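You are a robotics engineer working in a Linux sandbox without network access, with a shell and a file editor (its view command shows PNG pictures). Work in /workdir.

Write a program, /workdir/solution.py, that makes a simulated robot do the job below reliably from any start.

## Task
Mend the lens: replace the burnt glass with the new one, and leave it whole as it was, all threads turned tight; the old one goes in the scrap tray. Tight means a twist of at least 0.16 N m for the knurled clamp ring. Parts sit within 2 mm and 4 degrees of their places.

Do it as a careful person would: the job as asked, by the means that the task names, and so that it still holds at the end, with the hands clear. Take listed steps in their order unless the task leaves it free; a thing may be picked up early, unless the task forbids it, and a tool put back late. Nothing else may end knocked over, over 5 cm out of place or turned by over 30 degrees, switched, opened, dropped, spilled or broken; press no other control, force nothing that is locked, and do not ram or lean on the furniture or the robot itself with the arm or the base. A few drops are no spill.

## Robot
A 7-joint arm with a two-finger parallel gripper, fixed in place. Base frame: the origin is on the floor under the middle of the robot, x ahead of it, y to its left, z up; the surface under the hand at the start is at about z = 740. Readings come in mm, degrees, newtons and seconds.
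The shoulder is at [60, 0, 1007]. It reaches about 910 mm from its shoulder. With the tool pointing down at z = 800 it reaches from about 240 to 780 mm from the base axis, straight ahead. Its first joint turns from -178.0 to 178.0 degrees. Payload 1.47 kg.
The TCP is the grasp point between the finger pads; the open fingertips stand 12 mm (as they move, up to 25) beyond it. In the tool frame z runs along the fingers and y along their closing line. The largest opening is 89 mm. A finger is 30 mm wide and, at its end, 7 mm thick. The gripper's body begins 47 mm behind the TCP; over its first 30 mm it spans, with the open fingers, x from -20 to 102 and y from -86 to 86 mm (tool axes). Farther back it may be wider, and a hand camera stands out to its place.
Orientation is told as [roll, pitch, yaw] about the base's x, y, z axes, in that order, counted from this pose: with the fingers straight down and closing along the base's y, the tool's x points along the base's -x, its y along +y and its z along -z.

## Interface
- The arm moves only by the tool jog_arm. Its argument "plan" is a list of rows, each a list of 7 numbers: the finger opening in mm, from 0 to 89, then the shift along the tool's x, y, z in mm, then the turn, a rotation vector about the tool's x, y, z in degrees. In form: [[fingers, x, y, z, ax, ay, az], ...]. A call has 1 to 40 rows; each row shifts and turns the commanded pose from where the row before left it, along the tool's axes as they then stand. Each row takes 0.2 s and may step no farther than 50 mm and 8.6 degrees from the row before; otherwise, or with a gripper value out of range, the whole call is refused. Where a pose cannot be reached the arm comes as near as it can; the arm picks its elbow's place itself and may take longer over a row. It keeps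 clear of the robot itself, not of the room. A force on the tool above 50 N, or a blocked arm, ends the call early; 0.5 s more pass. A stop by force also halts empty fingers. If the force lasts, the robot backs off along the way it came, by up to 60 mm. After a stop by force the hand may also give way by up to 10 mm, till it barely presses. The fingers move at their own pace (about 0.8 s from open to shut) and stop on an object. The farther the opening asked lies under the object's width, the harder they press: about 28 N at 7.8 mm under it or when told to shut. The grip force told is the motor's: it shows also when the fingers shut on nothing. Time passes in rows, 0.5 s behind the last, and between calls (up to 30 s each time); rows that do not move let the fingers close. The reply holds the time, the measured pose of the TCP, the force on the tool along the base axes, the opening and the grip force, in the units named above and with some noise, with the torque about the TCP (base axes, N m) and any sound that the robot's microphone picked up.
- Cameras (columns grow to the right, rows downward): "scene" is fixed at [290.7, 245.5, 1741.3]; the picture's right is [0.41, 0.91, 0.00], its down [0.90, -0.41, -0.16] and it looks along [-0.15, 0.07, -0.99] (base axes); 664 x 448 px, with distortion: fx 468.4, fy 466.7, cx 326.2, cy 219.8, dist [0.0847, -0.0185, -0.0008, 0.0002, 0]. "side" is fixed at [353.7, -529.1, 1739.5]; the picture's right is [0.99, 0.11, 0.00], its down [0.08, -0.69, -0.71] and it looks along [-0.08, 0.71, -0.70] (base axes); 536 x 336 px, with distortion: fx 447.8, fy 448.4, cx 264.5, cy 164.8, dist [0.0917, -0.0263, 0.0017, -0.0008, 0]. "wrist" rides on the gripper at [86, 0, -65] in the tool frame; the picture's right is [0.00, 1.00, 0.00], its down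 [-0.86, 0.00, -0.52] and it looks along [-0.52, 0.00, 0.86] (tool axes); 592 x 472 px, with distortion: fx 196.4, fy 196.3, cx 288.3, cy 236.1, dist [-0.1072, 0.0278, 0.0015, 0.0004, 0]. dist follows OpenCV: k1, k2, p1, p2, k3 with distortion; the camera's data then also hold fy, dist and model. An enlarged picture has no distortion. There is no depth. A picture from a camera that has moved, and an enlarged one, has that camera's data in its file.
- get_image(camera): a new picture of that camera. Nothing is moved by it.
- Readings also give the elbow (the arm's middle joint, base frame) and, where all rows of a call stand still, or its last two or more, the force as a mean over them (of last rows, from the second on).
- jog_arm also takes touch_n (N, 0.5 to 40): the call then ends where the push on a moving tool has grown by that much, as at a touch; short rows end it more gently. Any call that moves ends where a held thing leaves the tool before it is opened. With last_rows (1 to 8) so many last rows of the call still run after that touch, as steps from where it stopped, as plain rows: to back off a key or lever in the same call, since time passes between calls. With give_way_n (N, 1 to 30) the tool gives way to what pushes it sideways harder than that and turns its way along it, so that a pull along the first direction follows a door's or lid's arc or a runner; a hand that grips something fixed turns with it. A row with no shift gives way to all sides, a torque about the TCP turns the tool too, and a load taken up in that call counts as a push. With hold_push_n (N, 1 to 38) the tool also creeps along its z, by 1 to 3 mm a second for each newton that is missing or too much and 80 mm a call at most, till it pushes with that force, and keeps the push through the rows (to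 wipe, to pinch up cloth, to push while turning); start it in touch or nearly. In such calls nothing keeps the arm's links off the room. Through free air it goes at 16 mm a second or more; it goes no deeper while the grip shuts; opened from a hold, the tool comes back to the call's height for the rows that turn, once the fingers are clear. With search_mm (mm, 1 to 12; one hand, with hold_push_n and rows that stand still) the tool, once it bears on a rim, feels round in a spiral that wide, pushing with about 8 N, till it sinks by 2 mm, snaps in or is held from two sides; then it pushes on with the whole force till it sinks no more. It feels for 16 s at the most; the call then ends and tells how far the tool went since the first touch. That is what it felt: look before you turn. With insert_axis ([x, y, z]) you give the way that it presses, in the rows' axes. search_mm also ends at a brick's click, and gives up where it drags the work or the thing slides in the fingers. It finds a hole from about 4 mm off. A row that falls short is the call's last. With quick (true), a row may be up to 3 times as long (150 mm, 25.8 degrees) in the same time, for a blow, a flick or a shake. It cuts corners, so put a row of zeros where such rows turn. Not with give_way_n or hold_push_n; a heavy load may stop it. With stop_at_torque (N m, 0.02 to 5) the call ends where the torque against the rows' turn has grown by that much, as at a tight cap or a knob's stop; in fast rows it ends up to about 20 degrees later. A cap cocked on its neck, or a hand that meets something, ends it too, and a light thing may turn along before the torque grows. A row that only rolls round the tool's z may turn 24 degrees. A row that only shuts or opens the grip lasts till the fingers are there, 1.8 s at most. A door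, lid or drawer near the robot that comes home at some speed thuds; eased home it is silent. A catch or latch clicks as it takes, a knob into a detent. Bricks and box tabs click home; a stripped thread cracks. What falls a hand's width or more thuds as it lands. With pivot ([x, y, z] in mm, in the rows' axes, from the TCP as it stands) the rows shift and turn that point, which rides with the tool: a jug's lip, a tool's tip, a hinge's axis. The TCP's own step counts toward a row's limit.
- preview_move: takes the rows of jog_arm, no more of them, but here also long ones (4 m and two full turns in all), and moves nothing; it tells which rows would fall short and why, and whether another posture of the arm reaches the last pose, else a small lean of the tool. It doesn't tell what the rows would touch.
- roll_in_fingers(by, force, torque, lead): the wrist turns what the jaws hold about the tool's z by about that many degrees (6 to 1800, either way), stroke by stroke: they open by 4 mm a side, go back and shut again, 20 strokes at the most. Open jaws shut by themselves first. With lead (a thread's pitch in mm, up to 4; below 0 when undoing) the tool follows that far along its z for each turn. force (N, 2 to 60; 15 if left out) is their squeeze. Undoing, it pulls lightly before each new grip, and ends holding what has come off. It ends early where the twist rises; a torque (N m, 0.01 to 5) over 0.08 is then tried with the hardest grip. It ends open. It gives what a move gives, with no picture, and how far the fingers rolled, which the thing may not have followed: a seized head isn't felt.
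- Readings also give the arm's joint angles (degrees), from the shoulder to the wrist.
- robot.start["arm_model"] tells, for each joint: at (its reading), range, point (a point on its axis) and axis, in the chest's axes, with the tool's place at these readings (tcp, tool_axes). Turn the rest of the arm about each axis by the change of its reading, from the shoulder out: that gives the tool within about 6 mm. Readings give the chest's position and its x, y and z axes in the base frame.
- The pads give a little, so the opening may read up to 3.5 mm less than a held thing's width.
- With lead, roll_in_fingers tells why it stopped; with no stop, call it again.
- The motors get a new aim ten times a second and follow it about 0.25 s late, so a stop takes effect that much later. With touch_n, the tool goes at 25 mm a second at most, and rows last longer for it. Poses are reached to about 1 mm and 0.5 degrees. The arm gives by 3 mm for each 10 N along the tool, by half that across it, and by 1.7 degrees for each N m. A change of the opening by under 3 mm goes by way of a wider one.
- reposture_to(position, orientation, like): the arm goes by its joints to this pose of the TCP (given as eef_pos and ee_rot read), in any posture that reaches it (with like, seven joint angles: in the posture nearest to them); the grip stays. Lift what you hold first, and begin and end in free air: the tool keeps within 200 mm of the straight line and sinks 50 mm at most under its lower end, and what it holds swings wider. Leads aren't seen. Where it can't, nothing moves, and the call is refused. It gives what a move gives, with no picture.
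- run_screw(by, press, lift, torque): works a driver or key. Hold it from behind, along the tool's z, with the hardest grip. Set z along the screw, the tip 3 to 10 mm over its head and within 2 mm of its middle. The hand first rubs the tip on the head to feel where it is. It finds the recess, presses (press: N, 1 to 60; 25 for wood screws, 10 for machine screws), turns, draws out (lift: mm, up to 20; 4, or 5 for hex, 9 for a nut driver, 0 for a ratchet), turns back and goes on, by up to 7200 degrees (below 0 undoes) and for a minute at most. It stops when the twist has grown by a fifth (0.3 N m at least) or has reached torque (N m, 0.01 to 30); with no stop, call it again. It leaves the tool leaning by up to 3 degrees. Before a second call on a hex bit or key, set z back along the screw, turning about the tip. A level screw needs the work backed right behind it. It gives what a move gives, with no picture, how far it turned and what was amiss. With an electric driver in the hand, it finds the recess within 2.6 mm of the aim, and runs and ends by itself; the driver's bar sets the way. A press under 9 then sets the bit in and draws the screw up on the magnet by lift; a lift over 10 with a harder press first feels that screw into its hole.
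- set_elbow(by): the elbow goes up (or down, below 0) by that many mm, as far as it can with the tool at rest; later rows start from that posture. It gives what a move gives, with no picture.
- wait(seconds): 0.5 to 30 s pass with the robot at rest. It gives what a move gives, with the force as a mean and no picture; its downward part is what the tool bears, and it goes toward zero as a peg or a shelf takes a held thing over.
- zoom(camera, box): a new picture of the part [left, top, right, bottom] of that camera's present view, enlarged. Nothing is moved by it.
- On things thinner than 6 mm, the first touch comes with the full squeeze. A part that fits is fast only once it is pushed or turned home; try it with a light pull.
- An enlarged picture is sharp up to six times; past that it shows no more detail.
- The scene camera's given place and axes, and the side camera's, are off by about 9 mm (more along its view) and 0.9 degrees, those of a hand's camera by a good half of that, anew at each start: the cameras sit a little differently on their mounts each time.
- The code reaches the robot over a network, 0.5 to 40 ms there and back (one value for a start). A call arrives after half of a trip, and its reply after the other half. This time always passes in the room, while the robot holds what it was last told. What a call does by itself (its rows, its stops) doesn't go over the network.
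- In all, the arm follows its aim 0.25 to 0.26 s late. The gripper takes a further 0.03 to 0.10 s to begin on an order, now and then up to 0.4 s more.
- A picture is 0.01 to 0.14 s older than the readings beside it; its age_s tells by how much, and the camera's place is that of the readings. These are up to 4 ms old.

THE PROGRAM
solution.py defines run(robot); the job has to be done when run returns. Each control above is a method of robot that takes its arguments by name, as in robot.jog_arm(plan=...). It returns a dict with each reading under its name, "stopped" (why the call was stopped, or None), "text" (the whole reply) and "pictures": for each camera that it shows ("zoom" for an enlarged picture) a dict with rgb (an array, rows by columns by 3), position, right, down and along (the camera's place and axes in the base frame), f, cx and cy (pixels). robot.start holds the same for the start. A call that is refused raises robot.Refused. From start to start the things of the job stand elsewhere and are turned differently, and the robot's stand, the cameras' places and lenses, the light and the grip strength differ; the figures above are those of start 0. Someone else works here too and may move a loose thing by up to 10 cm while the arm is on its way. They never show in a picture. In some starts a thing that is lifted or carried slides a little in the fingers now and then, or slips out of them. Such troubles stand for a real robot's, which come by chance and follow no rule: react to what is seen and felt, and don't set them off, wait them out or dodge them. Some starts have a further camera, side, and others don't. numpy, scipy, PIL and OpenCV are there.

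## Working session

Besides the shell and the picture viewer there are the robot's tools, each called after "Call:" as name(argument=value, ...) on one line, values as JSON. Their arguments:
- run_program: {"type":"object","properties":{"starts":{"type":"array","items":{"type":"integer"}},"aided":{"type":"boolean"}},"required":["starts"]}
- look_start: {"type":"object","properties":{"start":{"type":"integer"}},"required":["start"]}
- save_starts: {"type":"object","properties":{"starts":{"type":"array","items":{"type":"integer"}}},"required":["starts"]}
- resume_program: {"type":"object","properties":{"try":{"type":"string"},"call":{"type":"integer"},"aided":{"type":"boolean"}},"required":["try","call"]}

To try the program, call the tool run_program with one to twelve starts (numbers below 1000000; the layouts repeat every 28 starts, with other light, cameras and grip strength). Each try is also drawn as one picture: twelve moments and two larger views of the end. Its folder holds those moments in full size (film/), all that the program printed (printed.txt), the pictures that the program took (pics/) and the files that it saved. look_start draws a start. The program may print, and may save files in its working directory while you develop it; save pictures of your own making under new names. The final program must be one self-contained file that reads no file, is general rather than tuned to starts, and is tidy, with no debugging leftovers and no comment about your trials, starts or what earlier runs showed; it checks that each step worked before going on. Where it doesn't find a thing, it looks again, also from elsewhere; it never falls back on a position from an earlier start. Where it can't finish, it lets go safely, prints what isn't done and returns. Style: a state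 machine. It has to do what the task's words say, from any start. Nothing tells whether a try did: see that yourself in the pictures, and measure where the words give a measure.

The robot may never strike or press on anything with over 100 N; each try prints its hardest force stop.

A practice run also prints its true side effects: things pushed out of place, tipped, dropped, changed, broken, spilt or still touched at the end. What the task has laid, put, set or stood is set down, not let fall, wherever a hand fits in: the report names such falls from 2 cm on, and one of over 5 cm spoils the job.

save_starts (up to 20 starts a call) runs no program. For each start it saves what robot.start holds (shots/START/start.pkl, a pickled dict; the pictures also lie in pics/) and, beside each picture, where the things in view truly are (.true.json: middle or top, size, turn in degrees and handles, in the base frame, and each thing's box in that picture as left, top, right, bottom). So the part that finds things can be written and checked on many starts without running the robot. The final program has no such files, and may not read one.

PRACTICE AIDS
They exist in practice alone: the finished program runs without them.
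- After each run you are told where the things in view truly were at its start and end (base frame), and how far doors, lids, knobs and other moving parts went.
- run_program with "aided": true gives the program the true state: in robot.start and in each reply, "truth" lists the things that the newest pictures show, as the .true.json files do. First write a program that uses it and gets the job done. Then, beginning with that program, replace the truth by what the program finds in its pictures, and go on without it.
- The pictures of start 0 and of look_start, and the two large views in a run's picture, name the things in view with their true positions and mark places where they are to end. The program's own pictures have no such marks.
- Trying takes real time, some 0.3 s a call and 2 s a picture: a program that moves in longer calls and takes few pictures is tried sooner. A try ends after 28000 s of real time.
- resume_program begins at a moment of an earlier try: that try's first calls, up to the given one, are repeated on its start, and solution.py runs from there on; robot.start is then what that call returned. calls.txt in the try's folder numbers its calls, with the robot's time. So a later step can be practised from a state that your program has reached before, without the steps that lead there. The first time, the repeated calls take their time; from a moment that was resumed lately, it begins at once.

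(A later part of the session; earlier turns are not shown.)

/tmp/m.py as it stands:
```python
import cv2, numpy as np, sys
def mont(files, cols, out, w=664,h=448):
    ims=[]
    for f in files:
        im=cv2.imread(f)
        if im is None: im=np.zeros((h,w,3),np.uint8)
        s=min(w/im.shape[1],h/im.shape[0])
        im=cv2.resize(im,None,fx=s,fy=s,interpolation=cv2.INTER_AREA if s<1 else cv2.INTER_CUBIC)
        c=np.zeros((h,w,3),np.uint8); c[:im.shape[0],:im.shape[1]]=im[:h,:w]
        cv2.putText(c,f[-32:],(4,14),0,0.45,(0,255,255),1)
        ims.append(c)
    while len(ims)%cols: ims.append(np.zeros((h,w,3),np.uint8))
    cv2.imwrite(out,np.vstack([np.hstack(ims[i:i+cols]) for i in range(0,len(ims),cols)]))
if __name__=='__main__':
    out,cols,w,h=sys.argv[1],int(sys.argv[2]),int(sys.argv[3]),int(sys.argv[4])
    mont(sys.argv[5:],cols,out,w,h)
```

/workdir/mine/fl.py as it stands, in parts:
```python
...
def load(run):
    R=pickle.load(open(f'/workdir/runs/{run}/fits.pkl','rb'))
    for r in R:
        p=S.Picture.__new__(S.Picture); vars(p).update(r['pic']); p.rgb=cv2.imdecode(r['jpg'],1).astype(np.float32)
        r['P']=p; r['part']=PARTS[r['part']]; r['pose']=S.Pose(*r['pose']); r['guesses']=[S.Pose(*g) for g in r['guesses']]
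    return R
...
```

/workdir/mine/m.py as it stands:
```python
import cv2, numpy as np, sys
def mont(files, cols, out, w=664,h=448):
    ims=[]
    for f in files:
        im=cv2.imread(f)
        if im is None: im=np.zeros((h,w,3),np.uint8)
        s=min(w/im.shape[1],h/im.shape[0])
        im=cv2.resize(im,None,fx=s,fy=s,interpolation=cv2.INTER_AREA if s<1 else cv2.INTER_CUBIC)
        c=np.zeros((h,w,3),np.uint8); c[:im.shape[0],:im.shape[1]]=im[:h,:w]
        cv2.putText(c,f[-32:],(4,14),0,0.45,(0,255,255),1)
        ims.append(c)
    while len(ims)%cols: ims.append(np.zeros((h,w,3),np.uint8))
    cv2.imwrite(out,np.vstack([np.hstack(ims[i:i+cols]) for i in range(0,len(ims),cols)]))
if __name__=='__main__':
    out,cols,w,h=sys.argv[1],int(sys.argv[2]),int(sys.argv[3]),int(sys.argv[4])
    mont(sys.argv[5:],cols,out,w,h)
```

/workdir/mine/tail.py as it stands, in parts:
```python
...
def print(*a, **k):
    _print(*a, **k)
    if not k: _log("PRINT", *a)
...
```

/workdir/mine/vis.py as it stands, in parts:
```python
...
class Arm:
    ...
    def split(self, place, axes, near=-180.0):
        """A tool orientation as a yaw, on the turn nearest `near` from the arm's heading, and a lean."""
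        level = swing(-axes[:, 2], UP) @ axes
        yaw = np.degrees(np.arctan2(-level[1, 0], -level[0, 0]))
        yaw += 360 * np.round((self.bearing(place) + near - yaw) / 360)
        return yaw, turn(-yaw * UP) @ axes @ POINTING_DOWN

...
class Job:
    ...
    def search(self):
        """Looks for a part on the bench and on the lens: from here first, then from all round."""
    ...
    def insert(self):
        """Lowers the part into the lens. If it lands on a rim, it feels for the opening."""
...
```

```bash
cd /workdir; ls runs/037_start721/pics | grep png | tr '\n' ' '; echo; ls runs/037_start721/film; sed -n '120,250p' runs/037_start721/calls.txt | awk '{printf "%s:%s:%s ", $1,$2,substr($4,1,4); for(i=5;i<=NF;i++) printf "%s ", $i}'
```

```text
000_scene.png 000_side.png 000_wrist.png 003_wrist.png 004_zoom.png 006_zoom.png 009_zoom.png 011_zoom.png 014_zoom.png 016_zoom.png 018_zoom.png 030_wrist.png 031_zoom.png 036_zoom.png 093_wrist.png 096_zoom.png 103_zoom.png 106_zoom.png 119_wrist.png 122_zoom.png 128_zoom.png 131_zoom.png 139_wrist.png 141_zoom.png 148_zoom.png 150_zoom.png 159_wrist.png 160_zoom.png 164_zoom.png 171_zoom.png 181_zoom.png 183_zoom.png 191_zoom.png 203_zoom.png 206_zoom.png 213_zoom.png 230_wrist.png 231_zoom.png 232_zoom.png 233_zoom.png 234_zoom.png 235_zoom.png 239_zoom.png 255_wrist.png 257_zoom.png 264_zoom.png 267_zoom.png 270_zoom.png 279_zoom.png 349_zoom.png 352_wrist.png 353_zoom.png 
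00_0s.png
01_25s.png
02_56s.png
03_88s.png
04_132s.png
05_177s.png
06_211s.png
07_262s.png
08_325s.png
09_414s.png
10_514s.png
11_613s.png
120:247.0:jog_ 121:248.7:jog_ 122:248.8:zoom 123:256.8:jog_ 124:256.8:zoom 125:258.9:jog_ 126:260.2:jog_ 127:262.0:jog_ 128:264.3:jog_ 129:266.5:jog_ 130:268.3:jog_ 131:270.2:jog_ 132:270.3:get_ 133:273.8:zoom 134:275.6:jog_ 135:278.3:jog_ 136:278.4:zoom 137:280.4:jog_ 138:281.8:jog_ 139:282.5:jog_ 140:284.3:jog_ 141:286.6:jog_ 142:291.5:jog_ 143:291.5:zoom 144:293.2:jog_ 145:294.2:jog_ 146:295.0:jog_ 147:295.7:jog_ 148:296.5:jog_ 149:299.2:jog_ 150:300.4:jog_ 151:302.1:jog_ 152:302.1:zoom 153:305.5:jog_ 154:305.5:zoom 155:307.6:jog_ 156:308.9:jog_ 157:309.6:jog_ 158:311.4:jog_ 159:313.7:jog_ 160:317.6:jog_ 161:317.6:zoom 162:319.3:jog_ 163:320.2:jog_ 164:323.0:jog_ 165:323.8:jog_ 166:324.5:jog_ 167:325.3:jog_ 168:326.0:jog_ 169:326.8:jog_ 170:327.9:jog_ 171:329.6:jog_ 172:329.7:zoom 173:331.1:jog_ 174:334.3:jog_ 175:334.3:zoom 176:336.4:jog_ 177:338.3:jog_ 178:340.0:jog_ 179:342.4:jog_ 180:346.2:jog_ 181:346.3:zoom 182:347.9:jog_ 183:348.9:jog_ 184:349.6:jog_ 185:350.3:jog_ 186:351.1:jog_ 187:351.8:jog_ 188:356.4:jog_ 189:373.5:jog_ 190:374.7:jog_ 191:375.8:jog_ 192:376.9:jog_ 193:378.1:jog_ 194:379.5:jog_ 195:382.0:jog_ 196:383.3:jog_ 197:383.4:get_ 198:386.2:zoom 199:387.6:zoom 200:389.5:zoom 201:391.4:zoom 202:393.4:zoom 203:394.8:jog_ 204:402.2:jog_ 205:402.2:zoom 206:404.3:jog_ 207:406.2:jog_ 208:407.0:jog_ 209:407.7:jog_ 210:408.4:jog_ 211:409.2:jog_ 212:409.9:jog_ 213:411.7:jog_ 214:413.4:jog_ 215:414.1:jog_ 216:416.4:jog_ 217:423.8:jog_ 218:426.9:jog_ 219:428.4:jog_ 220:428.5:get_ 221:434.8:jog_ 222:434.8:zoom 223:436.0:jog_ 224:439.1:jog_ 225:441.0:jog_ 226:442.2:jog_ 227:444.3:jog_ 228:444.4:zoom 229:445.6:jog_ 230:448.8:jog_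 231:448.8:zoom 232:450.5:jog_ 233:453.6:jog_ 234:453.7:zoom 235:455.7:jog_ 236:457.7:jog_ 237:458.4:jog_ 238:459.2:jog_ 239:460.9:jog_ 240:463.2:jog_ 241:467.3:jog_ 242:467.3:zoom 243:469.0:jog_ 244:470.0:jog_ 245:470.9:jog_ 246:471.7:jog_ 247:472.4:jog_ 248:478.4:jog_ 249:479.1:jog_ 250:487.6:jog_ 
```

View /workdir/runs/037_start721/film.png

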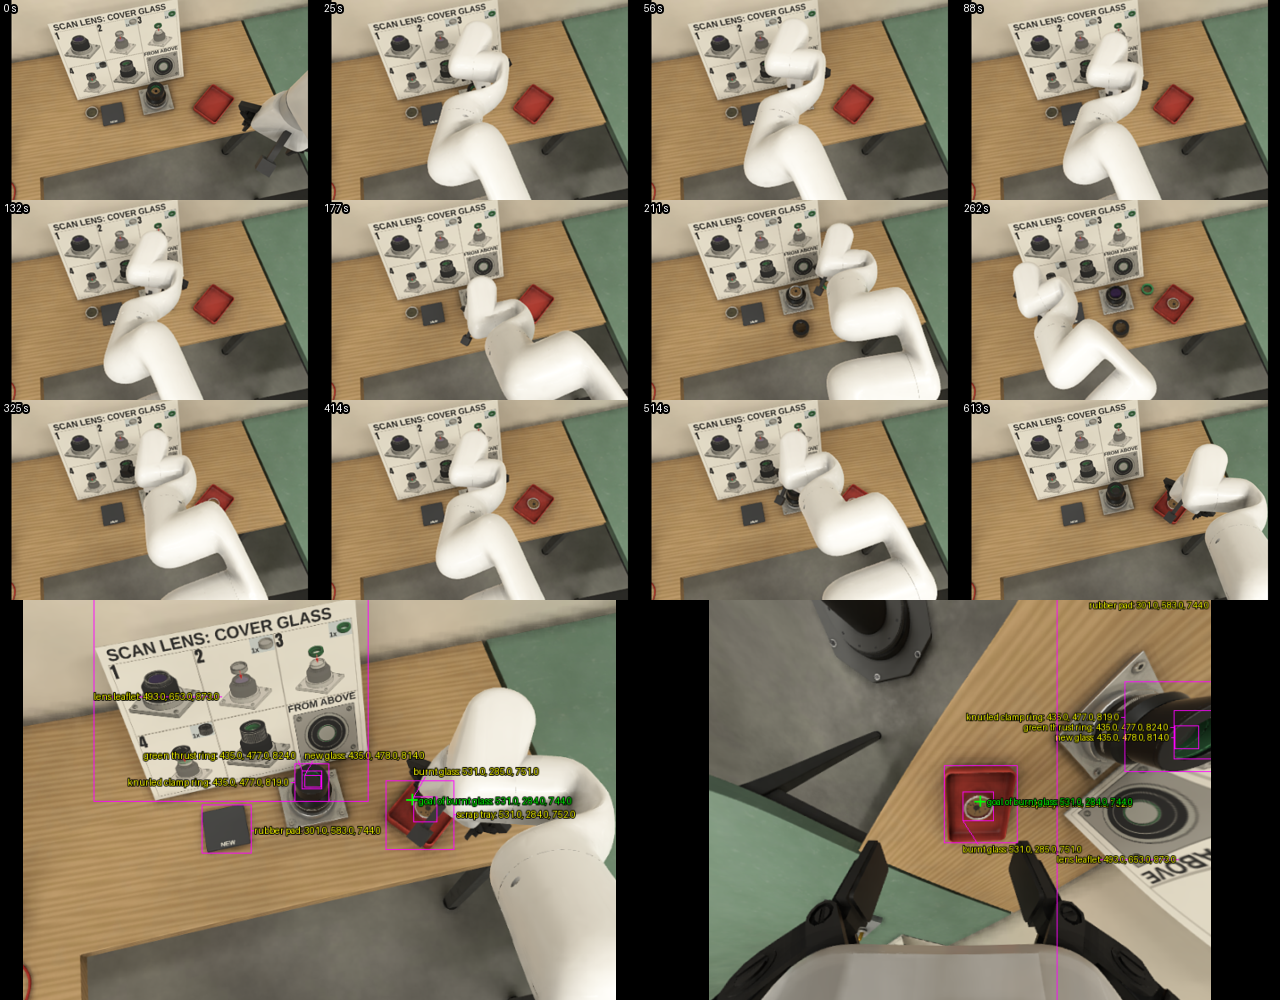

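```bash
cd /workdir; python3 - <<'E'
import glob,sys; sys.path.insert(0,'/workdir/mine')
from m import mont
p='runs/037_start721/pics/'
mont([p+x+'.png' for x in ('203_zoom','206_zoom','213_zoom','230_wrist','235_zoom','239_zoom','257_zoom','279_zoom')],4,'mine/a.png',390,310)
E
sed -n '186,196p;213,219p' runs/037_start721/calls.txt; python3 - <<'E'
import json
for n in ('213_zoom','230_wrist','239_zoom','279_zoom'):
    print(n,{k:v for k,v in json.load(open(f'/workdir/runs/037_start721/pics/{n}.json')).items() if k in('position','along','right')})
E
```

```text
186 351.1 s jog_arm
187 351.8 s jog_arm
188 356.4 s jog_arm
189 373.5 s jog_arm
190 374.7 s jog_arm
191 375.8 s jog_arm
192 376.9 s jog_arm
193 378.1 s jog_arm
194 379.5 s jog_arm
195 382.0 s jog_arm
196 383.3 s jog_arm
213 411.7 s jog_arm
214 413.4 s jog_arm
215 414.1 s jog_arm
216 416.4 s jog_arm
217 423.8 s jog_arm
218 426.9 s jog_arm
219 428.4 s jog_arm
213_zoom {'position': [349.2, 472.9, 950.3], 'right': [-0.0363, 0.9994, 0.0036], 'along': [0.5209, 0.0219, -0.8534]}
230_wrist {'position': [346.3, 481.8, 969.9], 'right': [0.008, 0.9993, -0.038], 'along': [0.5072, -0.0368, -0.8611]}
239_zoom {'position': [479.3, 403.4, 956.9], 'right': [-0.8697, -0.4935, -0.0039], 'along': [-0.2532, 0.4529, -0.8549]}
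279_zoom {'position': [350.9, 473.2, 949.3], 'right': [-0.0473, 0.9989, 0.0043], 'along': [0.5096, 0.0278, -0.8599]}
```

View /workdir/mine/a.png

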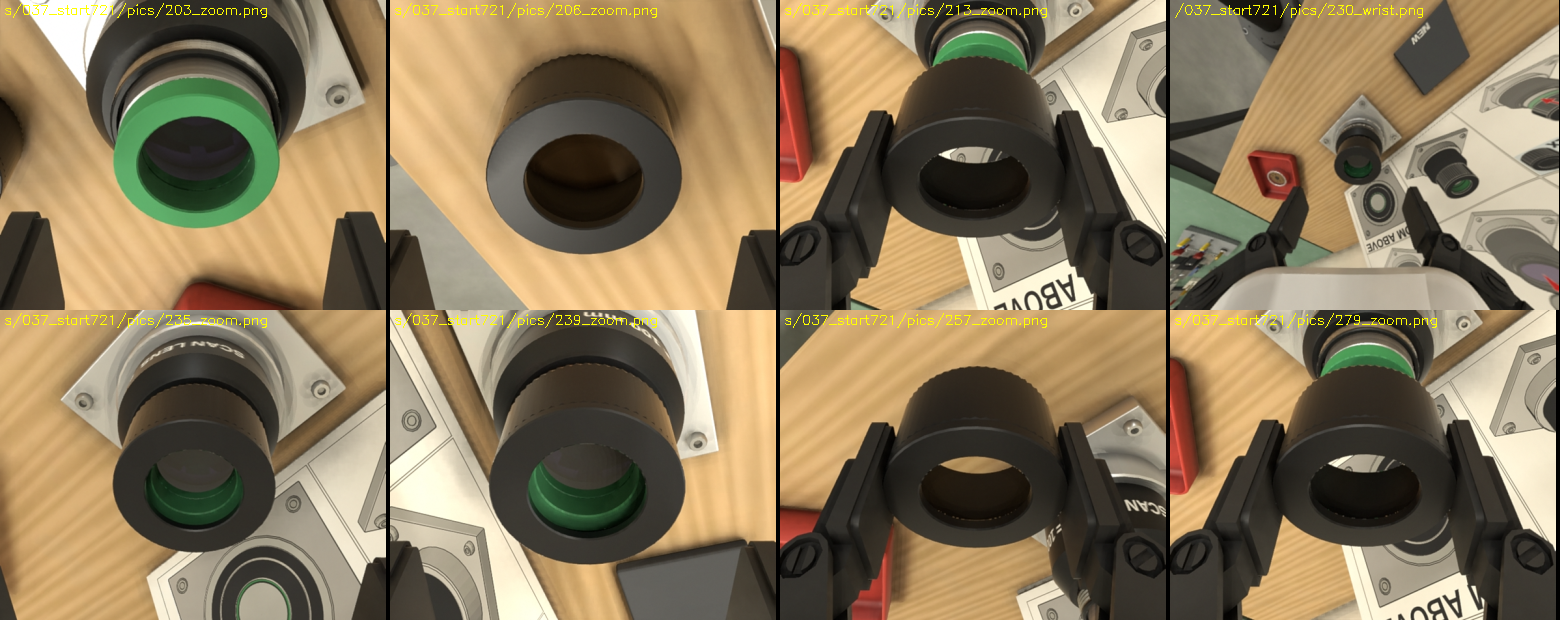

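```bash
cd /workdir; python3 - <<'E'
import glob,re,numpy as np,collections
D=collections.defaultdict(list)
for f in sorted(glob.glob('runs/02[0-9]*/log.txt')+glob.glob('runs/03*/log.txt')+glob.glob('runs/01[45]*/log.txt')):
    st=None; h=t=None; first=False
    for l in open(f):
        if l.startswith('STATE'): st=l; first=True
        m=re.match(r'\s+HOLD \[(.*?)\] \[(.*?)\] target \[(.*?)\]',l)
        if m: h=np.array(m[1].split(),float); t=np.array(m[3].split(),float)
        if st and 'insert' in st and ("'touch_n'" in l or 'search_mm' in l):
            p=np.array(re.search(r' p\[(.*?)\]',l)[1].split(','),float)
            k=' '.join(st.split()[2:4])+(' search' if 'search_mm' in l else '')
            D[k].append((round(float(p[2]-h[2]-t[2]),1),f.split('/')[1]))
for k,v in D.items():
    v.sort(); e=np.array([x[0] for x in v]); print(k,len(v),'median',np.median(e),'pct5/95',np.percentile(e,[5,95]),'low',v[:2],'high',v[-6:])
E
```

```text
new glass 90 median -0.1 pct5/95 [-0.555  4.5  ] low [(-0.7, '014_start61'), (-0.6, '025_start96')] high [(4.5, '028_start143'), (4.5, '030_start148'), (4.5, '032_start196'), (5.0, '020_start28'), (5.4, '026_start120'), (5.7, '028_start147')]
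thrust ring 89 median 0.2 pct5/95 [-0.16  0.66] low [(-0.3, '015_start64'), (-0.2, '015_start86')] high [(0.6, '032_start197'), (0.7, '014_start60'), (0.8, '014_start57'), (3.8, '028_start143'), (4.1, '014_start38'), (4.2, '028_start146')]
clamp ring 87 median -0.1 pct5/95 [-0.5   0.27] low [(-0.7, '026_start117'), (-0.6, '026_start118')] high [(0.2, '032_start200'), (0.3, '015_start69'), (0.3, '031_start172'), (1.7, '030_start150'), (2.4, '026_start97'), (4.6, '026_start120')]
thrust ring search 3 median 0.5 pct5/95 [-0.49  2.57] low [(-0.6, '028_start143'), (0.5, '014_start38')] high [(-0.6, '028_start143'), (0.5, '014_start38'), (2.8, '028_start146')]
new glass search 23 median -0.5 pct5/95 [-1.9   0.37] low [(-2.1, '027_start140'), (-1.9, '020_start32')] high [(-0.1, '014_start41'), (0.1, '015_start86'), (0.1, '028_start143'), (0.1, '032_start200'), (0.4, '015_start65'), (0.6, '020_start28')]
clamp ring search 3 median -0.4 pct5/95 [-0.76 -0.31] low [(-0.8, '030_start150'), (-0.4, '026_start120')] high [(-0.8, '030_start150'), (-0.4, '026_start120'), (-0.3, '026_start97')]
```

```bash
cd /workdir; md5sum solution.py mine/final_v2.py; ls mine; cat mine/build.sh; cat mine/inj.sh
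```

```text
3c1803a627341096fe0fa226fa6c79ef  solution.py
3c1803a627341096fe0fa226fa6c79ef  mine/final_v2.py
a.png
b.png
bak
build.sh
chk.py
devlib.py
ed.py
ev.sh
final_v1.py
final_v2.py
fl.py
fs.py
inj.sh
lg.sh
lib0.py
m.py
p1.py
p2.py
p3.py
p4.py
probe.py
sm.py
start_any.pkl
t1.py
t10.py
t11.py
t12.py
t13.py
t14.py
t15.py
t16.py
t2.py
t3.py
t4.py
t5.py
t6.py
t7.py
t8.py
t9.py
tail.py
v0.py
vis.py
#!/bin/bash
cd /workdir/mine; cat p1.py p2.py p3.py p4.py > vis.py
if [ "$1" = final ]; then cp vis.py ../solution.py; else cat vis.py tail.py > ../solution.py; fi
python3 -c "import ast;ast.parse(open('/workdir/solution.py').read())"; python3 -m pyflakes vis.py 2>/dev/null; wc -l vis.py
#!/bin/bash
# dev build with injected drops: inj.sh 'dict(steps=[1],pitch=(60,64),height=(50,80))'
cd /workdir/mine; ./build.sh; echo "INJECT = $1" >> ../solution.py
```

```bash
cd /workdir; cat -n mine/p4.py
```

```text
     1	
     2	
     3	# ---------------------------------------------------------------------------- the job
     4	
     5	THREAD_PITCH = 1.6
     6	THREAD_LENGTH = 5.0     # how far the clamp ring stands above its seat where its thread begins
     7	TIGHT = 0.24            # the twist to reach: half as much again as is asked
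     8	HOVER = 30.0            # how far the fingertips wait above a grip
     9	FINGER_ROOM = 14.0      # how much wider than a part the fingers open
    10	GRIP_ANGLES = (0, 10, -10, 20, -20, 30, -30, -45, 60, -60, 75, -75, 90, -90, 120, -120, 135, 150, -150, 165, -165, 180)
    11	LEAST_ROOM = -3.0       # a grip with less room than this is not even tried
    12	MOST_VISITS = 16
    13	
    14	# Ways to set a part on the bench: (tilt; how much sooner than the part the fingertips may meet the bench)
    15	WAYS_TO_REST = ((0, 0), (0, 4), (0, 9), (90, 0), (-90, 0), (180, 0))
    16	
    17	# Places to look from: (direction from the lens, counted from the arm's heading; distance; height)
    18	VIEWPOINTS = ((180, 100, 285), (90, 40, 190), (270, 40, 190), (135, 190, 200), (225, 190, 200),
    19	              (100, 260, 200), (260, 260, 200), (180, 230, 230))
    20	
    21	
    22	class Goal(Enum):
    23	    ASIDE = "set aside"
    24	    TRAY = "laid in the scrap tray"
    25	    LENS = "fitted to the lens"
    26	
    27	
    28	STEPS = ((CLAMP_RING, Goal.ASIDE), (THRUST_RING, Goal.ASIDE), (OLD_GLASS, Goal.TRAY),
    29	         (NEW_GLASS, Goal.LENS), (THRUST_RING, Goal.LENS), (CLAMP_RING, Goal.LENS))
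    30	BENEATH = {THRUST_RING: NEW_GLASS, CLAMP_RING: THRUST_RING}
    31	
    32	
    33	class State(Enum):
    34	    FIND_LENS = auto()
    35	    CALIBRATE = auto()
    36	    SURVEY = auto()
    37	    APPROACH = auto()
    38	    SEARCH = auto()
    39	    GRASP = auto()
    40	    UNSCREW = auto()
    41	    CARRY = auto()
    42	    SET_DOWN = auto()
    43	    INSERT = auto()
    44	    SCREW_ON = auto()
    45	    CHECK = auto()
    46	    INSPECT = auto()
    47	    DONE = auto()
    48	
    49	
    50	class Job:
    51	    """The state machine. Each state is the method of the same name, and gives the next state."""
    52	
    53	    def __init__(self, robot):
    54	        self.robot = robot
    55	        self.arm = Arm(robot)
    56	        self.bench = None
    57	        self.lens_guess = None
    58	        self.steps = list(STEPS)
    59	        self.target = None        # the pose that the part in hand is to rest at
    60	        self.bad_grips = []       # the tool axes with which a grip has failed in the present step
    61	
    62	    @property
    63	    def part(self):
    64	        return self.steps[0][0]
    65	
    66	    @property
    67	    def goal(self):
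    68	        return self.steps[0][1]
    69	
    70	    def run(self):
    71	        state, visits, fewest_steps = State.FIND_LENS, Counter(), len(self.steps)
    72	        try:
    73	            while state is not State.DONE:
    74	                fewest_steps = min(fewest_steps, len(self.steps))
    75	                visits[state, fewest_steps] += 1
    76	                if visits[state, fewest_steps] > MOST_VISITS:
    77	                    raise Halt(f"too many tries in state {state.name}")
    78	                try:
    79	                    state = getattr(self, state.name.lower())()
    80	                except Dropped:
    81	                    print(f"The {self.part.name} slipped out of the fingers.")
    82	                    state = self.lost()
    83	                except Blocked:
    84	                    self.arm.move(self.arm.place + 20 * UP, stride=10, touch_n=10.0)
    85	        except (Halt, Dropped, self.robot.Refused) as reason:
    86	            self.give_up(reason)
    87	
    88	    # ------------------------------------------------------------------------ moving and looking
    89	
    90	    def room(self, place, axes, opening, skip=()):
    91	        """How far the hand at a tool pose is from everything, less a margin that grows from the fingertips up.
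    92	
    93	        From 0 down to -1 it only lacks that margin; below that it touches.
    94	        """
    95	        points = np.concatenate(hand_blocks(round(opening)))
    96	        margins = np.clip(0.15 * (tip_length(opening) - 14 - points[:, 2]), 0.1, 8)
    97	        gaps = self.bench.clearance(place + points @ axes.T, skip)
    98	        rooms = np.where(gaps > 0, np.maximum(gaps - margins, np.minimum(gaps / margins - 1, 0)), gaps - 1)
    99	        return min(rooms.min(), self.arm.spare_reach(place, axes))
   100	
   101	    def headroom(self, place, axes):
   102	        """By how much a tool pose must be raised for the hand and its load to travel through it."""
   103	        arm, lift = self.arm, 0.0
   104	        points = place + np.concatenate(hand_blocks(round(arm.reply["grip_width"]))) @ axes.T
   105	        if arm.held is not None:
   106	            points = np.concatenate([points, arm.load_points(place, axes)])
   107	        while True:
   108	            lifted = points + lift * UP
   109	            lack = max(9 - self.bench.clearance(lifted).min(), self.bench.z + 42 - lifted[:, 2].min())
   110	            if lack <= 0:
   111	                return lift
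   112	            lift += max(lack, 3.0)
   113	
   114	    def route(self, place, axes):
   115	        """The way to a tool pose or, where that lies low, to above it; lifted to clear everything."""
   116	        line = [(self.arm.place, self.arm.axes)] + self.arm.line(place, axes, stride=15)
   117	        heights = np.array([pose[0][2] + self.headroom(*pose) for pose in line])
   118	        heights = np.minimum(np.maximum.accumulate(heights), np.maximum.accumulate(heights[::-1])[::-1])
   119	        last = heights[-1]
   120	        heights = maximum_filter1d(heights, 3)
   121	        corners = [(np.append(pose[0][:2], z), pose[1]) for pose, z in zip(line + line[-1:], [*heights, last])]
   122	        poses = []
   123	        for start, end in zip(line[:1] + corners, corners):
   124	            count = int(np.linalg.norm(end[0] - start[0]) / 20) + 1
   125	            poses += [(start[0] + (end[0] - start[0]) * k / count, end[1]) for k in range(1, count + 1)]
   126	        return poses
   127	
   128	    def travel(self, place, axes):
   129	        """Follows the route to a tool pose. If the arm falls short, it tries once more from its first posture."""
   130	        for again in (False, True):
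   131	            if again:
   132	                self.arm.untangle()
   133	            poses = self.route(place, axes)
   134	            if self.arm.follow(poses, rest=1):
   135	                raise Blocked()
   136	            if self.arm.is_at(*poses[-1]):
   137	                break
   138	
   139	    def look(self, part, reach, *families):
   140	        """The pose of a part that an enlarged picture shows within `reach` of a guess.
   141	
   142	        families: sets of guesses, the likeliest first. A later one has to fit clearly better.
   143	        """
   144	        expected, best = middle_of(part, families[0][0]), None
   145	        picture = self.arm.zoom(expected, part.radius + reach + 12)
   146	        unknown = self.bench is None or part not in self.bench.parts
   147	        floor = -np.inf if self.bench is None else self.bench.z - 5.5
   148	        for guesses in families:
   149	            pose = fit_part(picture, part, guesses, reach)
   150	            strayed = np.linalg.norm(middle_of(part, pose) - expected)
   151	            least = best.support + 0.08 if best else LEAST_SUPPORT if strayed < 4 else SURE_SUPPORT
   152	            if (pose.support > least and strayed < 2 * reach + 15 and foot_of(part, pose)[2] > floor
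   153	                    and (part is self.arm.held or looks_like(part, picture, pose, unknown))):
   154	                best = pose
   155	            if best and best.support > CLEAR_SUPPORT:
   156	                break
   157	        return best
   158	
   159	    def note(self, part, pose):
   160	        """Enters on the map where a part was seen, if it was. Tells whether it was."""
   161	        arm, bench = self.arm, self.bench
   162	        if pose is None:
   163	            return False
   164	        if part.is_glass and pose.axis @ (UP - 0.3 * heading(arm.bearing(pose.centre))) < 0:
   165	            pose = Pose(pose.centre - part.height * pose.axis, -pose.axis)
   166	        if self.in_lens(part, pose):
   167	            pose = bench.seat(part)
   168	        bench.parts[part] = bench.grounded(part, pose, arm.place + arm.axes @ CAMERA_PLACE)
   169	        return True
   170	
   171	    def look_again(self, part):
   172	        """Looks for a part where the map has it, and notes how it lies now. Tells whether it is there."""
   173	        expected = self.bench.parts[part]
   174	        pose = self.look(part, 8, [expected])
   175	        if pose is None or pose.support < CLEAR_SUPPORT:
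   176	            other = self.look(part, 25, [expected], *ways_to_lie(part, foot_of(part, expected)))
   177	            if other and (pose is None or other.support > pose.support + 0.08):
   178	                pose = other
   179	        return self.note(part, pose)
   180	
   181	    def viewpoints(self):
   182	        """Takes the hand to one place after another from where the bench is in view."""
   183	        arm, bench = self.arm, self.bench
   184	        for direction, distance, height in VIEWPOINTS:
   185	            direction += arm.bearing(bench.lens)
   186	            place = bench.lens + distance * heading(direction) + height * UP
   187	            yaw = min(arm.yaws(place, 5), key=lambda yaw: (angle_between(heading(yaw + 180), heading(direction)), -yaw))
   188	            if self.room(place, hand_axes(yaw), WIDEST) > 5:
   189	                self.travel(place, hand_axes(yaw))
   190	                yield
   191	
   192	    def see_tray(self):
   193	        """Makes sure of where the tray stands now: from here, or else from all round."""
   194	        if not any(self.bench.update_tray(*self.arm.wide()) for _ in chain([None], self.viewpoints())):
   195	            raise Halt("the scrap tray was not found")
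   196	
   197	    def spot(self, part, picture, hidden):
   198	        """Tries the likely places of a wide picture for a loose part. Tells whether it is found."""
   199	        others = [foot_of(other, pose) for other, pose in self.bench.parts.items() if other is not part]
   200	        return any(self.note(part, self.look(part, 18, *ways_to_lie(part, foot)))
   201	                   for foot in self.bench.spot_part(part, picture, hidden)
   202	                   if all(np.linalg.norm(foot - other) > 20 for other in others))
   203	
   204	    def in_lens(self, part, pose, rise=0.0):
   205	        """Whether a pose is the part's place in the lens, or at most that far above it."""
   206	        miss = pose.centre - self.bench.seat(part).centre
   207	        return np.linalg.norm(miss[:2]) < 1.3 and -1.8 < miss[2] < 1.8 + rise and pose.tilt < 3.5
   208	
   209	    def in_tray(self, pose):
   210	        tray = self.bench.tray
   211	        return tray.outside(pose.centre) < -15 and pose.centre[2] < self.bench.z + TRAY_TOP and pose.tilt < 10
   212	
   213	    def is_placed(self):
   214	        """Whether the map has the part of the present step where that step is to leave it."""
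   215	        pose = self.bench.parts[self.part]
   216	        if self.goal is Goal.ASIDE:
   217	            return pose.tilt < 6 and foot_of(self.part, pose)[2] < self.bench.z + 2.5
   218	        return self.in_lens(self.part, pose) if self.goal is Goal.LENS else self.in_tray(pose)
   219	
   220	    def next_step(self):
   221	        print(f"The {self.part.name} is {self.goal.value}.")
   222	        self.bad_grips.clear()
   223	        self.steps.pop(0)
   224	        return State.APPROACH if self.steps else State.INSPECT
   225	
   226	    def set_aside_first(self):
   227	        self.steps.insert(0, (self.part, Goal.ASIDE))
   228	        return State.CARRY
   229	
   230	    def lost(self):
   231	        """A part is missing. Once it is found, what it may have struck in the lens is looked at again."""
   232	        part = self.part
   233	        self.bench.parts.pop(part, None)
   234	        if self.goal is Goal.LENS and part in BENEATH:
   235	            self.steps[:0] = [(part, Goal.ASIDE), (BENEATH[part], Goal.LENS)]
   236	        return State.SEARCH
   237	
   238	    # ------------------------------------------------------------------------ getting ready
   239	
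   240	    def find_lens(self):
   241	        """Aims the hand camera at what looks like the lens, and else scans all round."""
   242	        arm = self.arm
   243	        sightings = [sighting for data in self.robot.start["pictures"].values()
   244	                     for sighting in spot_lens(Picture(data), NOMINAL_BENCH)]
   245	        guesses = [point for _, point in sorted(sightings, key=lambda sighting: -sighting[0])
   246	                   if 250 < np.linalg.norm((point - arm.shoulder)[:2]) < 760]
   247	        top = NOMINAL_BENCH + CLAMP_RING.seat
   248	        guesses += [np.append((arm.shoulder + 560 * heading(arm.bearing(arm.place) + angle))[:2], top)
   249	                    for angle in (-40, -75, 0, 40)]
   250	        for guess in guesses:
   251	            bearing = arm.bearing(guess)
   252	            arm.move(guess - 100 * heading(bearing) + 200 * UP, hand_axes(bearing - 30))
   253	            for _, point in spot_lens(arm.wide()[0], NOMINAL_BENCH):
   254	                pose = self.look(CLAMP_RING, 25, [Pose(point, UP)])
   255	                if pose is not None and pose.tilt < 10:
   256	                    self.lens_guess = point
   257	                    return State.CALIBRATE
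   258	        raise Halt("the lens was not found")
   259	
   260	    def calibrate(self):
   261	        """Views the clamp ring from all round and feels its top: that gives the lens's place and the camera's."""
   262	        arm, top = self.arm, self.lens_guess
   263	        bearing = arm.bearing(top)
   264	        pictures, poses = [], []
   265	        for yaw, height in ((-30, 100), (-30, 45), (-110, 45), (-190, 45), (-190, 95), (-270, 45)):
   266	            arm.move(top + height * UP, hand_axes(bearing + yaw), stride=20, rest=1)
   267	            picture = arm.zoom(top - 10 * UP, 52)
   268	            pose = fit_part(picture, CLAMP_RING, [Pose(top + dz * UP, UP) for dz in (-12, 0, 12)], 20, level=True)
   269	            if pose.support > LEAST_SUPPORT:
   270	                pictures.append(picture)
   271	                poses.append(pose)
   272	        if len(poses) < 4:
   273	            return State.FIND_LENS
   274	        top = np.mean([pose.centre for pose in poses], axis=0)
   275	        gap = 2 * THRUST_RING.radius
   276	        arm.set_opening(gap)
< truncated lines 277-364 >
...364	            if self.spot(part, picture, hidden) or self.note(part, self.look(part, 18, *on_lens)):
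   365	                return State.APPROACH
   366	        raise Halt(f"the {part.name} was not found")
   367	
   368	    def grasp(self):
   369	        """Takes the part and lifts it, if it comes freely."""
   370	        arm, part = self.arm, self.part
   371	        pose = self.bench.parts[part]
   372	        room, place, axes, opening = self.plan_grip(part, pose)
   373	        if room < LEAST_ROOM:
   374	            raise Halt(f"the fingers cannot get at the {part.name}")
   375	        if angle_between(axes[:, 0], arm.axes[:, 0]) > 10:
   376	            self.travel(place - (HOVER + part.bite) * axes[:, 2], axes)
   377	        if not self.take(part, pose, place, axes, opening):
   378	            self.bad_grips.append(axes)
   379	            return State.APPROACH
   380	        if self.comes_away():
   381	            return State.CARRY
   382	        if part is CLAMP_RING:
   383	            return State.UNSCREW
   384	        raise Halt(f"the {part.name} is stuck")
   385	
   386	    def take(self, part, pose, place, axes, opening):
   387	        """Lowers the fingers round a part and shuts them. Backs off if they do not hold it."""
   388	        arm = self.arm
   389	        arm.set_opening(opening)
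   390	        if not any(arm.move(place - back * axes[:, 2], axes, stride=4, touch_n=4.0) for back in (part.bite + 5, 0)):
   391	            arm.settle(place, axes)
   392	            if arm.close_on(part, pose):
   393	                return True
   394	            arm.set_opening(opening)
   395	        arm.move(place - HOVER * axes[:, 2], stride=10)
   396	        return False
   397	
   398	    def comes_away(self):
   399	        """Pulls lightly at the part in hand. If it stays fast, the hand goes back to rest."""
   400	        arm, start = self.arm, self.arm.place
   401	        if arm.feel(8 * UP, force=7.0):
   402	            arm.move(start)
   403	            return False
   404	        self.bench.parts.pop(arm.held, None)
   405	        return True
   406	
   407	    # ------------------------------------------------------------------------ the thread
   408	
   409	    def twist(self, angle, step, **options):
   410	        """Turns the clamp ring along its thread; clockwise, to tighten it, for an angle above zero."""
   411	        arm, pivot = self.arm, self.arm.held_pose().centre
   412	        angles = np.linspace(0, angle, int(np.ceil(abs(angle) / step)) + 1)[1:]
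   413	        return arm.follow([(pivot + turn(-a * UP) @ (arm.place - pivot) - THREAD_PITCH * a / 360 * UP,
   414	                            turn(-a * UP) @ arm.axes) for a in angles], **options)
   415	
   416	    def swing_left(self, tighten):
   417	        """How far the wrist can still turn."""
   418	        yaw = self.arm.yaw - self.arm.bearing(self.arm.place)
   419	        return yaw - YAW_RANGE[0] if tighten else YAW_RANGE[1] - yaw
   420	
   421	    def regrip(self, tighten):
   422	        """Lets go of the clamp ring and takes it again with the wrist turned back."""
   423	        arm, width = self.arm, 2 * CLAMP_RING.radius
   424	        pose = Pose(np.append(self.bench.lens[:2], arm.held_pose().centre[2]), UP)
   425	        self.bench.parts[CLAMP_RING] = pose
   426	        arm.set_opening(width + FINGER_ROOM)
   427	        place = pose.centre + (tip_length(width) - CLAMP_RING.bite) * UP
   428	        axes = hand_axes(arm.bearing(place) + (YAW_RANGE[1] - 25 if tighten else YAW_RANGE[0] + 25))
   429	        arm.settle(place, axes)
   430	        if not arm.close_on(CLAMP_RING, pose):
   431	            raise Dropped()
   432	
   433	    def unscrew(self):
   434	        """Turns the clamp ring back, stroke by stroke, until it comes off."""
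   435	        for _ in range(9):
   436	            if self.swing_left(tighten=False) < 120:
   437	                self.regrip(tighten=False)
   438	            self.twist(-10, 2.0)
   439	            if self.twist(25 - self.swing_left(tighten=False), 7.0):
   440	                raise Halt("the clamp ring does not turn")
   441	            if self.comes_away():
   442	                return State.CARRY
   443	        raise Halt("the clamp ring does not come off")
   444	
   445	    def twist_felt(self):
   446	        """The steady twist on the ring in hand."""
   447	        return np.mean([self.arm.read(self.robot.wait(seconds=0.5))["moment"][2] for _ in range(5)])
   448	
   449	    def screw_on(self):
   450	        """Turns the clamp ring down stroke by stroke, and then in small steps until it is tight."""
   451	        arm = self.arm
   452	        for _ in range(8):
   453	            if self.swing_left(tighten=True) < 100:
   454	                self.regrip(tighten=True)
   455	            arm.move(arm.place - 1.0 * UP)
   456	            if self.twist(min(self.swing_left(tighten=True) - 55, 200), 5.0, stop_at_torque=0.1):
   457	                break
   458	        else:
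   459	            return State.CARRY if self.comes_away() else State.SCREW_ON
   460	        for _ in range(16):
   461	            twist = self.twist_felt()
   462	            if twist >= TIGHT:
   463	                print(f"The clamp ring is tight at {twist:.2f} N m.")
   464	                self.let_go(arm.held_pose())
   465	                return State.CHECK
   466	            self.twist(np.clip(80 * (TIGHT - twist), 2, 6), 2.0)
   467	        return State.SCREW_ON
   468	
   469	    # ------------------------------------------------------------------------ putting down
   470	
   471	    def releases(self):
   472	        """The poses that the part in hand may rest at, each with a yaw of the hand. The best come first."""
   473	        arm, bench, part = self.arm, self.bench, self.part
   474	        if self.goal is Goal.LENS:
   475	            target = Pose(bench.seat(part).centre + THREAD_LENGTH * (part is CLAMP_RING) * UP, UP)
   476	            yaws = arm.yaws(target.centre)
   477	            yield from ((target, yaw) for yaw in (sorted(yaws)[-2::-1] if part is CLAMP_RING else yaws))
   478	        elif self.goal is Goal.TRAY:
   479	            tray, sideways = bench.tray, heading(arm.bearing(bench.tray.middle) + 90)
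   480	            shifts = sorted(product((0, -14, 14, -28, 28), (0, -14, 14)), key=np.linalg.norm)
   481	            for lean, (along, aside) in product((0, 8, 16), shifts):
   482	                foot = tray.middle + along * heading(tray.angle) + aside * heading(tray.angle + 90)
   483	                target = resting(part, np.append(foot[:2], bench.z + TRAY_FLOOR), turn(-lean * sideways) @ UP)
   484	                yaws = sorted(arm.yaws(foot), key=lambda yaw: abs(heading(yaw) @ heading(tray.angle)) > 0.5)
   485	                yield from ((target, yaw) for yaw in yaws)
   486	        else:
   487	            feet = [foot for foot in bench.bare_spots(part) if arm.spare_reach(foot + 70 * UP, POINTING_DOWN) > 0]
   488	            for (tilt, raised), foot in product(WAYS_TO_REST, feet[:50]):
   489	                for yaw in arm.yaws(foot):
   490	                    axis = turn(tilt * heading(yaw + 90)) @ UP
   491	                    if -36 < angle_about(hand_axes(yaw) @ arm.hold.axis, axis, heading(yaw + 90)) < 64:
   492	                        yield resting(part, foot + raised * UP, axis), yaw
   493	
   494	    def plan_release(self):
   495	        """The best target that leaves the hand room to let go, with the hand's yaw there.
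   496	
   497	        A part that cannot be set down upright yet goes where the next quarter turn has room.
   498	        """
   499	        arm, part, width = self.arm, self.part, 2 * self.part.radius
   500	        wanted, slack, most_lean = (0.0, 1.0, 15) if self.goal is Goal.LENS else (1.5, 0.0, 65)
   501	        for target, yaw in self.releases():
   502	            place, axes = arm.pose_to_hold_at(target.centre, yaw, target.axis)
   503	            if (arm.can_lean(place, axes, most_lean)
   504	                    and all(self.room(place + lift * UP, axes, opening) >= wanted
   505	                            for lift, opening in ((slack, width + FINGER_ROOM), (slack, width), (40, width)))
   506	                    and arm.reaches(place, axes)
   507	                    and (target.tilt < 45 or self.plan_grip(part, target, [63 - round(target.tilt)])[0] >= 1)):
   508	                return target, yaw
   509	        return None, None
   510	
   511	    def measure_hold(self):
   512	        """Sees how the part sits in the fingers. Tells whether the picture showed it."""
   513	        arm = self.arm
   514	        expected = arm.held_pose()
   515	        guesses = [Pose(expected.centre + depth * arm.axes[:, 2], turn(pitch * arm.axes[:, 1]) @ expected.axis)
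   516	                   for depth in (0, 6, -4) for pitch in (0, 10, -10)]
   517	        pose = self.look(arm.held, 10, guesses)
   518	        if pose is None or abs((pose.centre - arm.place) @ arm.axes[:, 1]) > 3:
   519	            return False
   520	        arm.note_hold(pose)
   521	        return True
   522	
   523	    def go_to_target(self):
   524	        """Takes the part in hand to above the best place for it. Tells whether there is one."""
   525	        self.target, yaw = self.plan_release()
   526	        if self.target is not None:
   527	            above = self.target.centre + (self.part.sunk + 16) * UP
   528	            self.travel(*self.arm.pose_to_hold_at(above, yaw, self.target.axis))
   529	        return self.target is not None
   530	
   531	    def carry(self):
   532	        """Takes the part to above its target and sees how it is held. It goes into the lens only if held well."""
   533	        arm = self.arm
   534	        if self.goal is Goal.ASIDE:
   535	            self.travel(arm.place, arm.axes)
   536	            self.bench.update(*arm.wide())
   537	        if self.goal is Goal.TRAY and self.go_to_target():
   538	            self.see_tray()
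   539	        if not self.go_to_target():
   540	            if self.goal is Goal.ASIDE:
   541	                raise Halt(f"there is no room to set the {self.part.name} down")
   542	            return self.set_aside_first()
   543	        measured = self.measure_hold()
   544	        if self.goal is not Goal.LENS:
   545	            return State.SET_DOWN
   546	        return State.INSERT if measured and self.go_to_target() else self.set_aside_first()
   547	
   548	    def excess(self):
   549	        """How far the part in hand stands above its target."""
   550	        return self.arm.held_pose().centre[2] - self.target.centre[2]
   551	
   552	    def let_go(self, pose):
   553	        """Opens the fingers round a part that rests at that pose, and draws the hand back."""
   554	        arm, part = self.arm, self.arm.held
   555	        arm.set_opening(2 * part.radius + FINGER_ROOM)
   556	        self.bench.parts[part] = pose
   557	        arm.move(arm.place - (HOVER + part.bite) * arm.axes[:, 2], stride=8, rest=1)
   558	
   559	    def set_down(self):
   560	        """Lowers the part until it rests on the bench or in the tray."""
   561	        arm = self.arm
   562	        place, axes = arm.pose_to_hold_at(self.target.centre + 5 * UP, arm.yaw, self.target.axis)
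   563	        arm.move(np.append(place[:2], arm.place[2]), axes, stride=10)
   564	        if not arm.move(place, axes, stride=3, touch_n=4.0) and arm.feel(-18 * UP):
   565	            self.let_go(arm.held_pose())
   566	            return State.CHECK
   567	        self.bench.spoilt.append(self.target.centre)
   568	        return State.CARRY
   569	
   570	    def insert(self):
   571	        """Lowers the part into the lens. If it lands on a rim, it feels for the opening."""
   572	        arm, part = self.arm, self.part
   573	        entry = part.sunk - THREAD_LENGTH * (part is CLAMP_RING) + 2.5
   574	        arm.settle(*arm.pose_to_hold_at(self.target.centre + entry * UP, arm.yaw))
   575	        touched = arm.feel(-(entry + 5) * UP, force=4.0)
   576	        if touched and 1.5 < self.excess() < 7:
   577	            arm.jog([np.zeros(6)] * 3, hold_push_n=8.0, search_mm=2.5)
   578	        if not touched or self.excess() > 1.5:
   579	            return State.CARRY
   580	        if part is CLAMP_RING:
   581	            return State.SCREW_ON
   582	        centred = np.append(self.target.centre[:2], arm.held_pose().centre[2] + 0.4)
   583	        arm.settle(*arm.pose_to_hold_at(centred, arm.yaw), within=0.3, tries=10)
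   584	        self.let_go(arm.held_pose())
   585	        return State.CHECK
   586	
   587	    def check(self):
   588	        """Looks whether the part has ended where it should; if not, it is taken up again."""
   589	        if not self.look_again(self.part):
   590	            return self.lost()
   591	        if self.is_placed():
   592	            return self.next_step()
   593	        self.bench.spoilt.append(self.target.centre)
   594	        return State.APPROACH
   595	
   596	    # ------------------------------------------------------------------------ ending
   597	
   598	    def inspect(self):
   599	        """Takes the hand clear, and sees that the burnt glass still lies in the tray."""
   600	        arm, bench = self.arm, self.bench
   601	        arm.set_opening(WIDEST)
   602	        scrap = bench.parts[OLD_GLASS]
   603	        bearing = arm.bearing(scrap.centre)
   604	        self.travel(scrap.centre - 70 * heading(bearing) + 150 * UP, hand_axes(bearing - 40))
   605	        self.see_tray()
   606	        if not self.look_again(OLD_GLASS) or not self.in_tray(bench.parts[OLD_GLASS]):
   607	            self.steps.append((OLD_GLASS, Goal.TRAY))
   608	            return self.lost()
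   609	        print("The lens is mended.")
   610	        return State.DONE
   611	
   612	    def give_up(self, reason):
   613	        """Sets down what is held, takes the hand clear and tells what is left to do."""
   614	        arm, left = self.arm, [step for step in STEPS if step in self.steps and step[1] is not Goal.ASIDE]
   615	        with suppress(Halt, Blocked, Dropped, self.robot.Refused):
   616	            if arm.held is not None and arm.held not in self.bench.parts:
   617	                self.steps.insert(0, (arm.held, Goal.ASIDE))
   618	                self.carry()
   619	        with suppress(Dropped, self.robot.Refused):
   620	            if arm.held is not None:
   621	                arm.feel((self.bench.z - arm.held_pose().centre[2]) * UP, stride=2)
   622	                self.let_go(arm.held_pose())
   623	        with suppress(self.robot.Refused):
   624	            arm.move(arm.place + 60 * UP, stride=10)
   625	        print(f"Stopped: {reason}.")
   626	        for part, goal in left:
   627	            print(f"Not done: the {part.name} is still to be {goal.value}.")
   628	
   629	
   630	def run(robot):
   631	    Job(robot).run()
```

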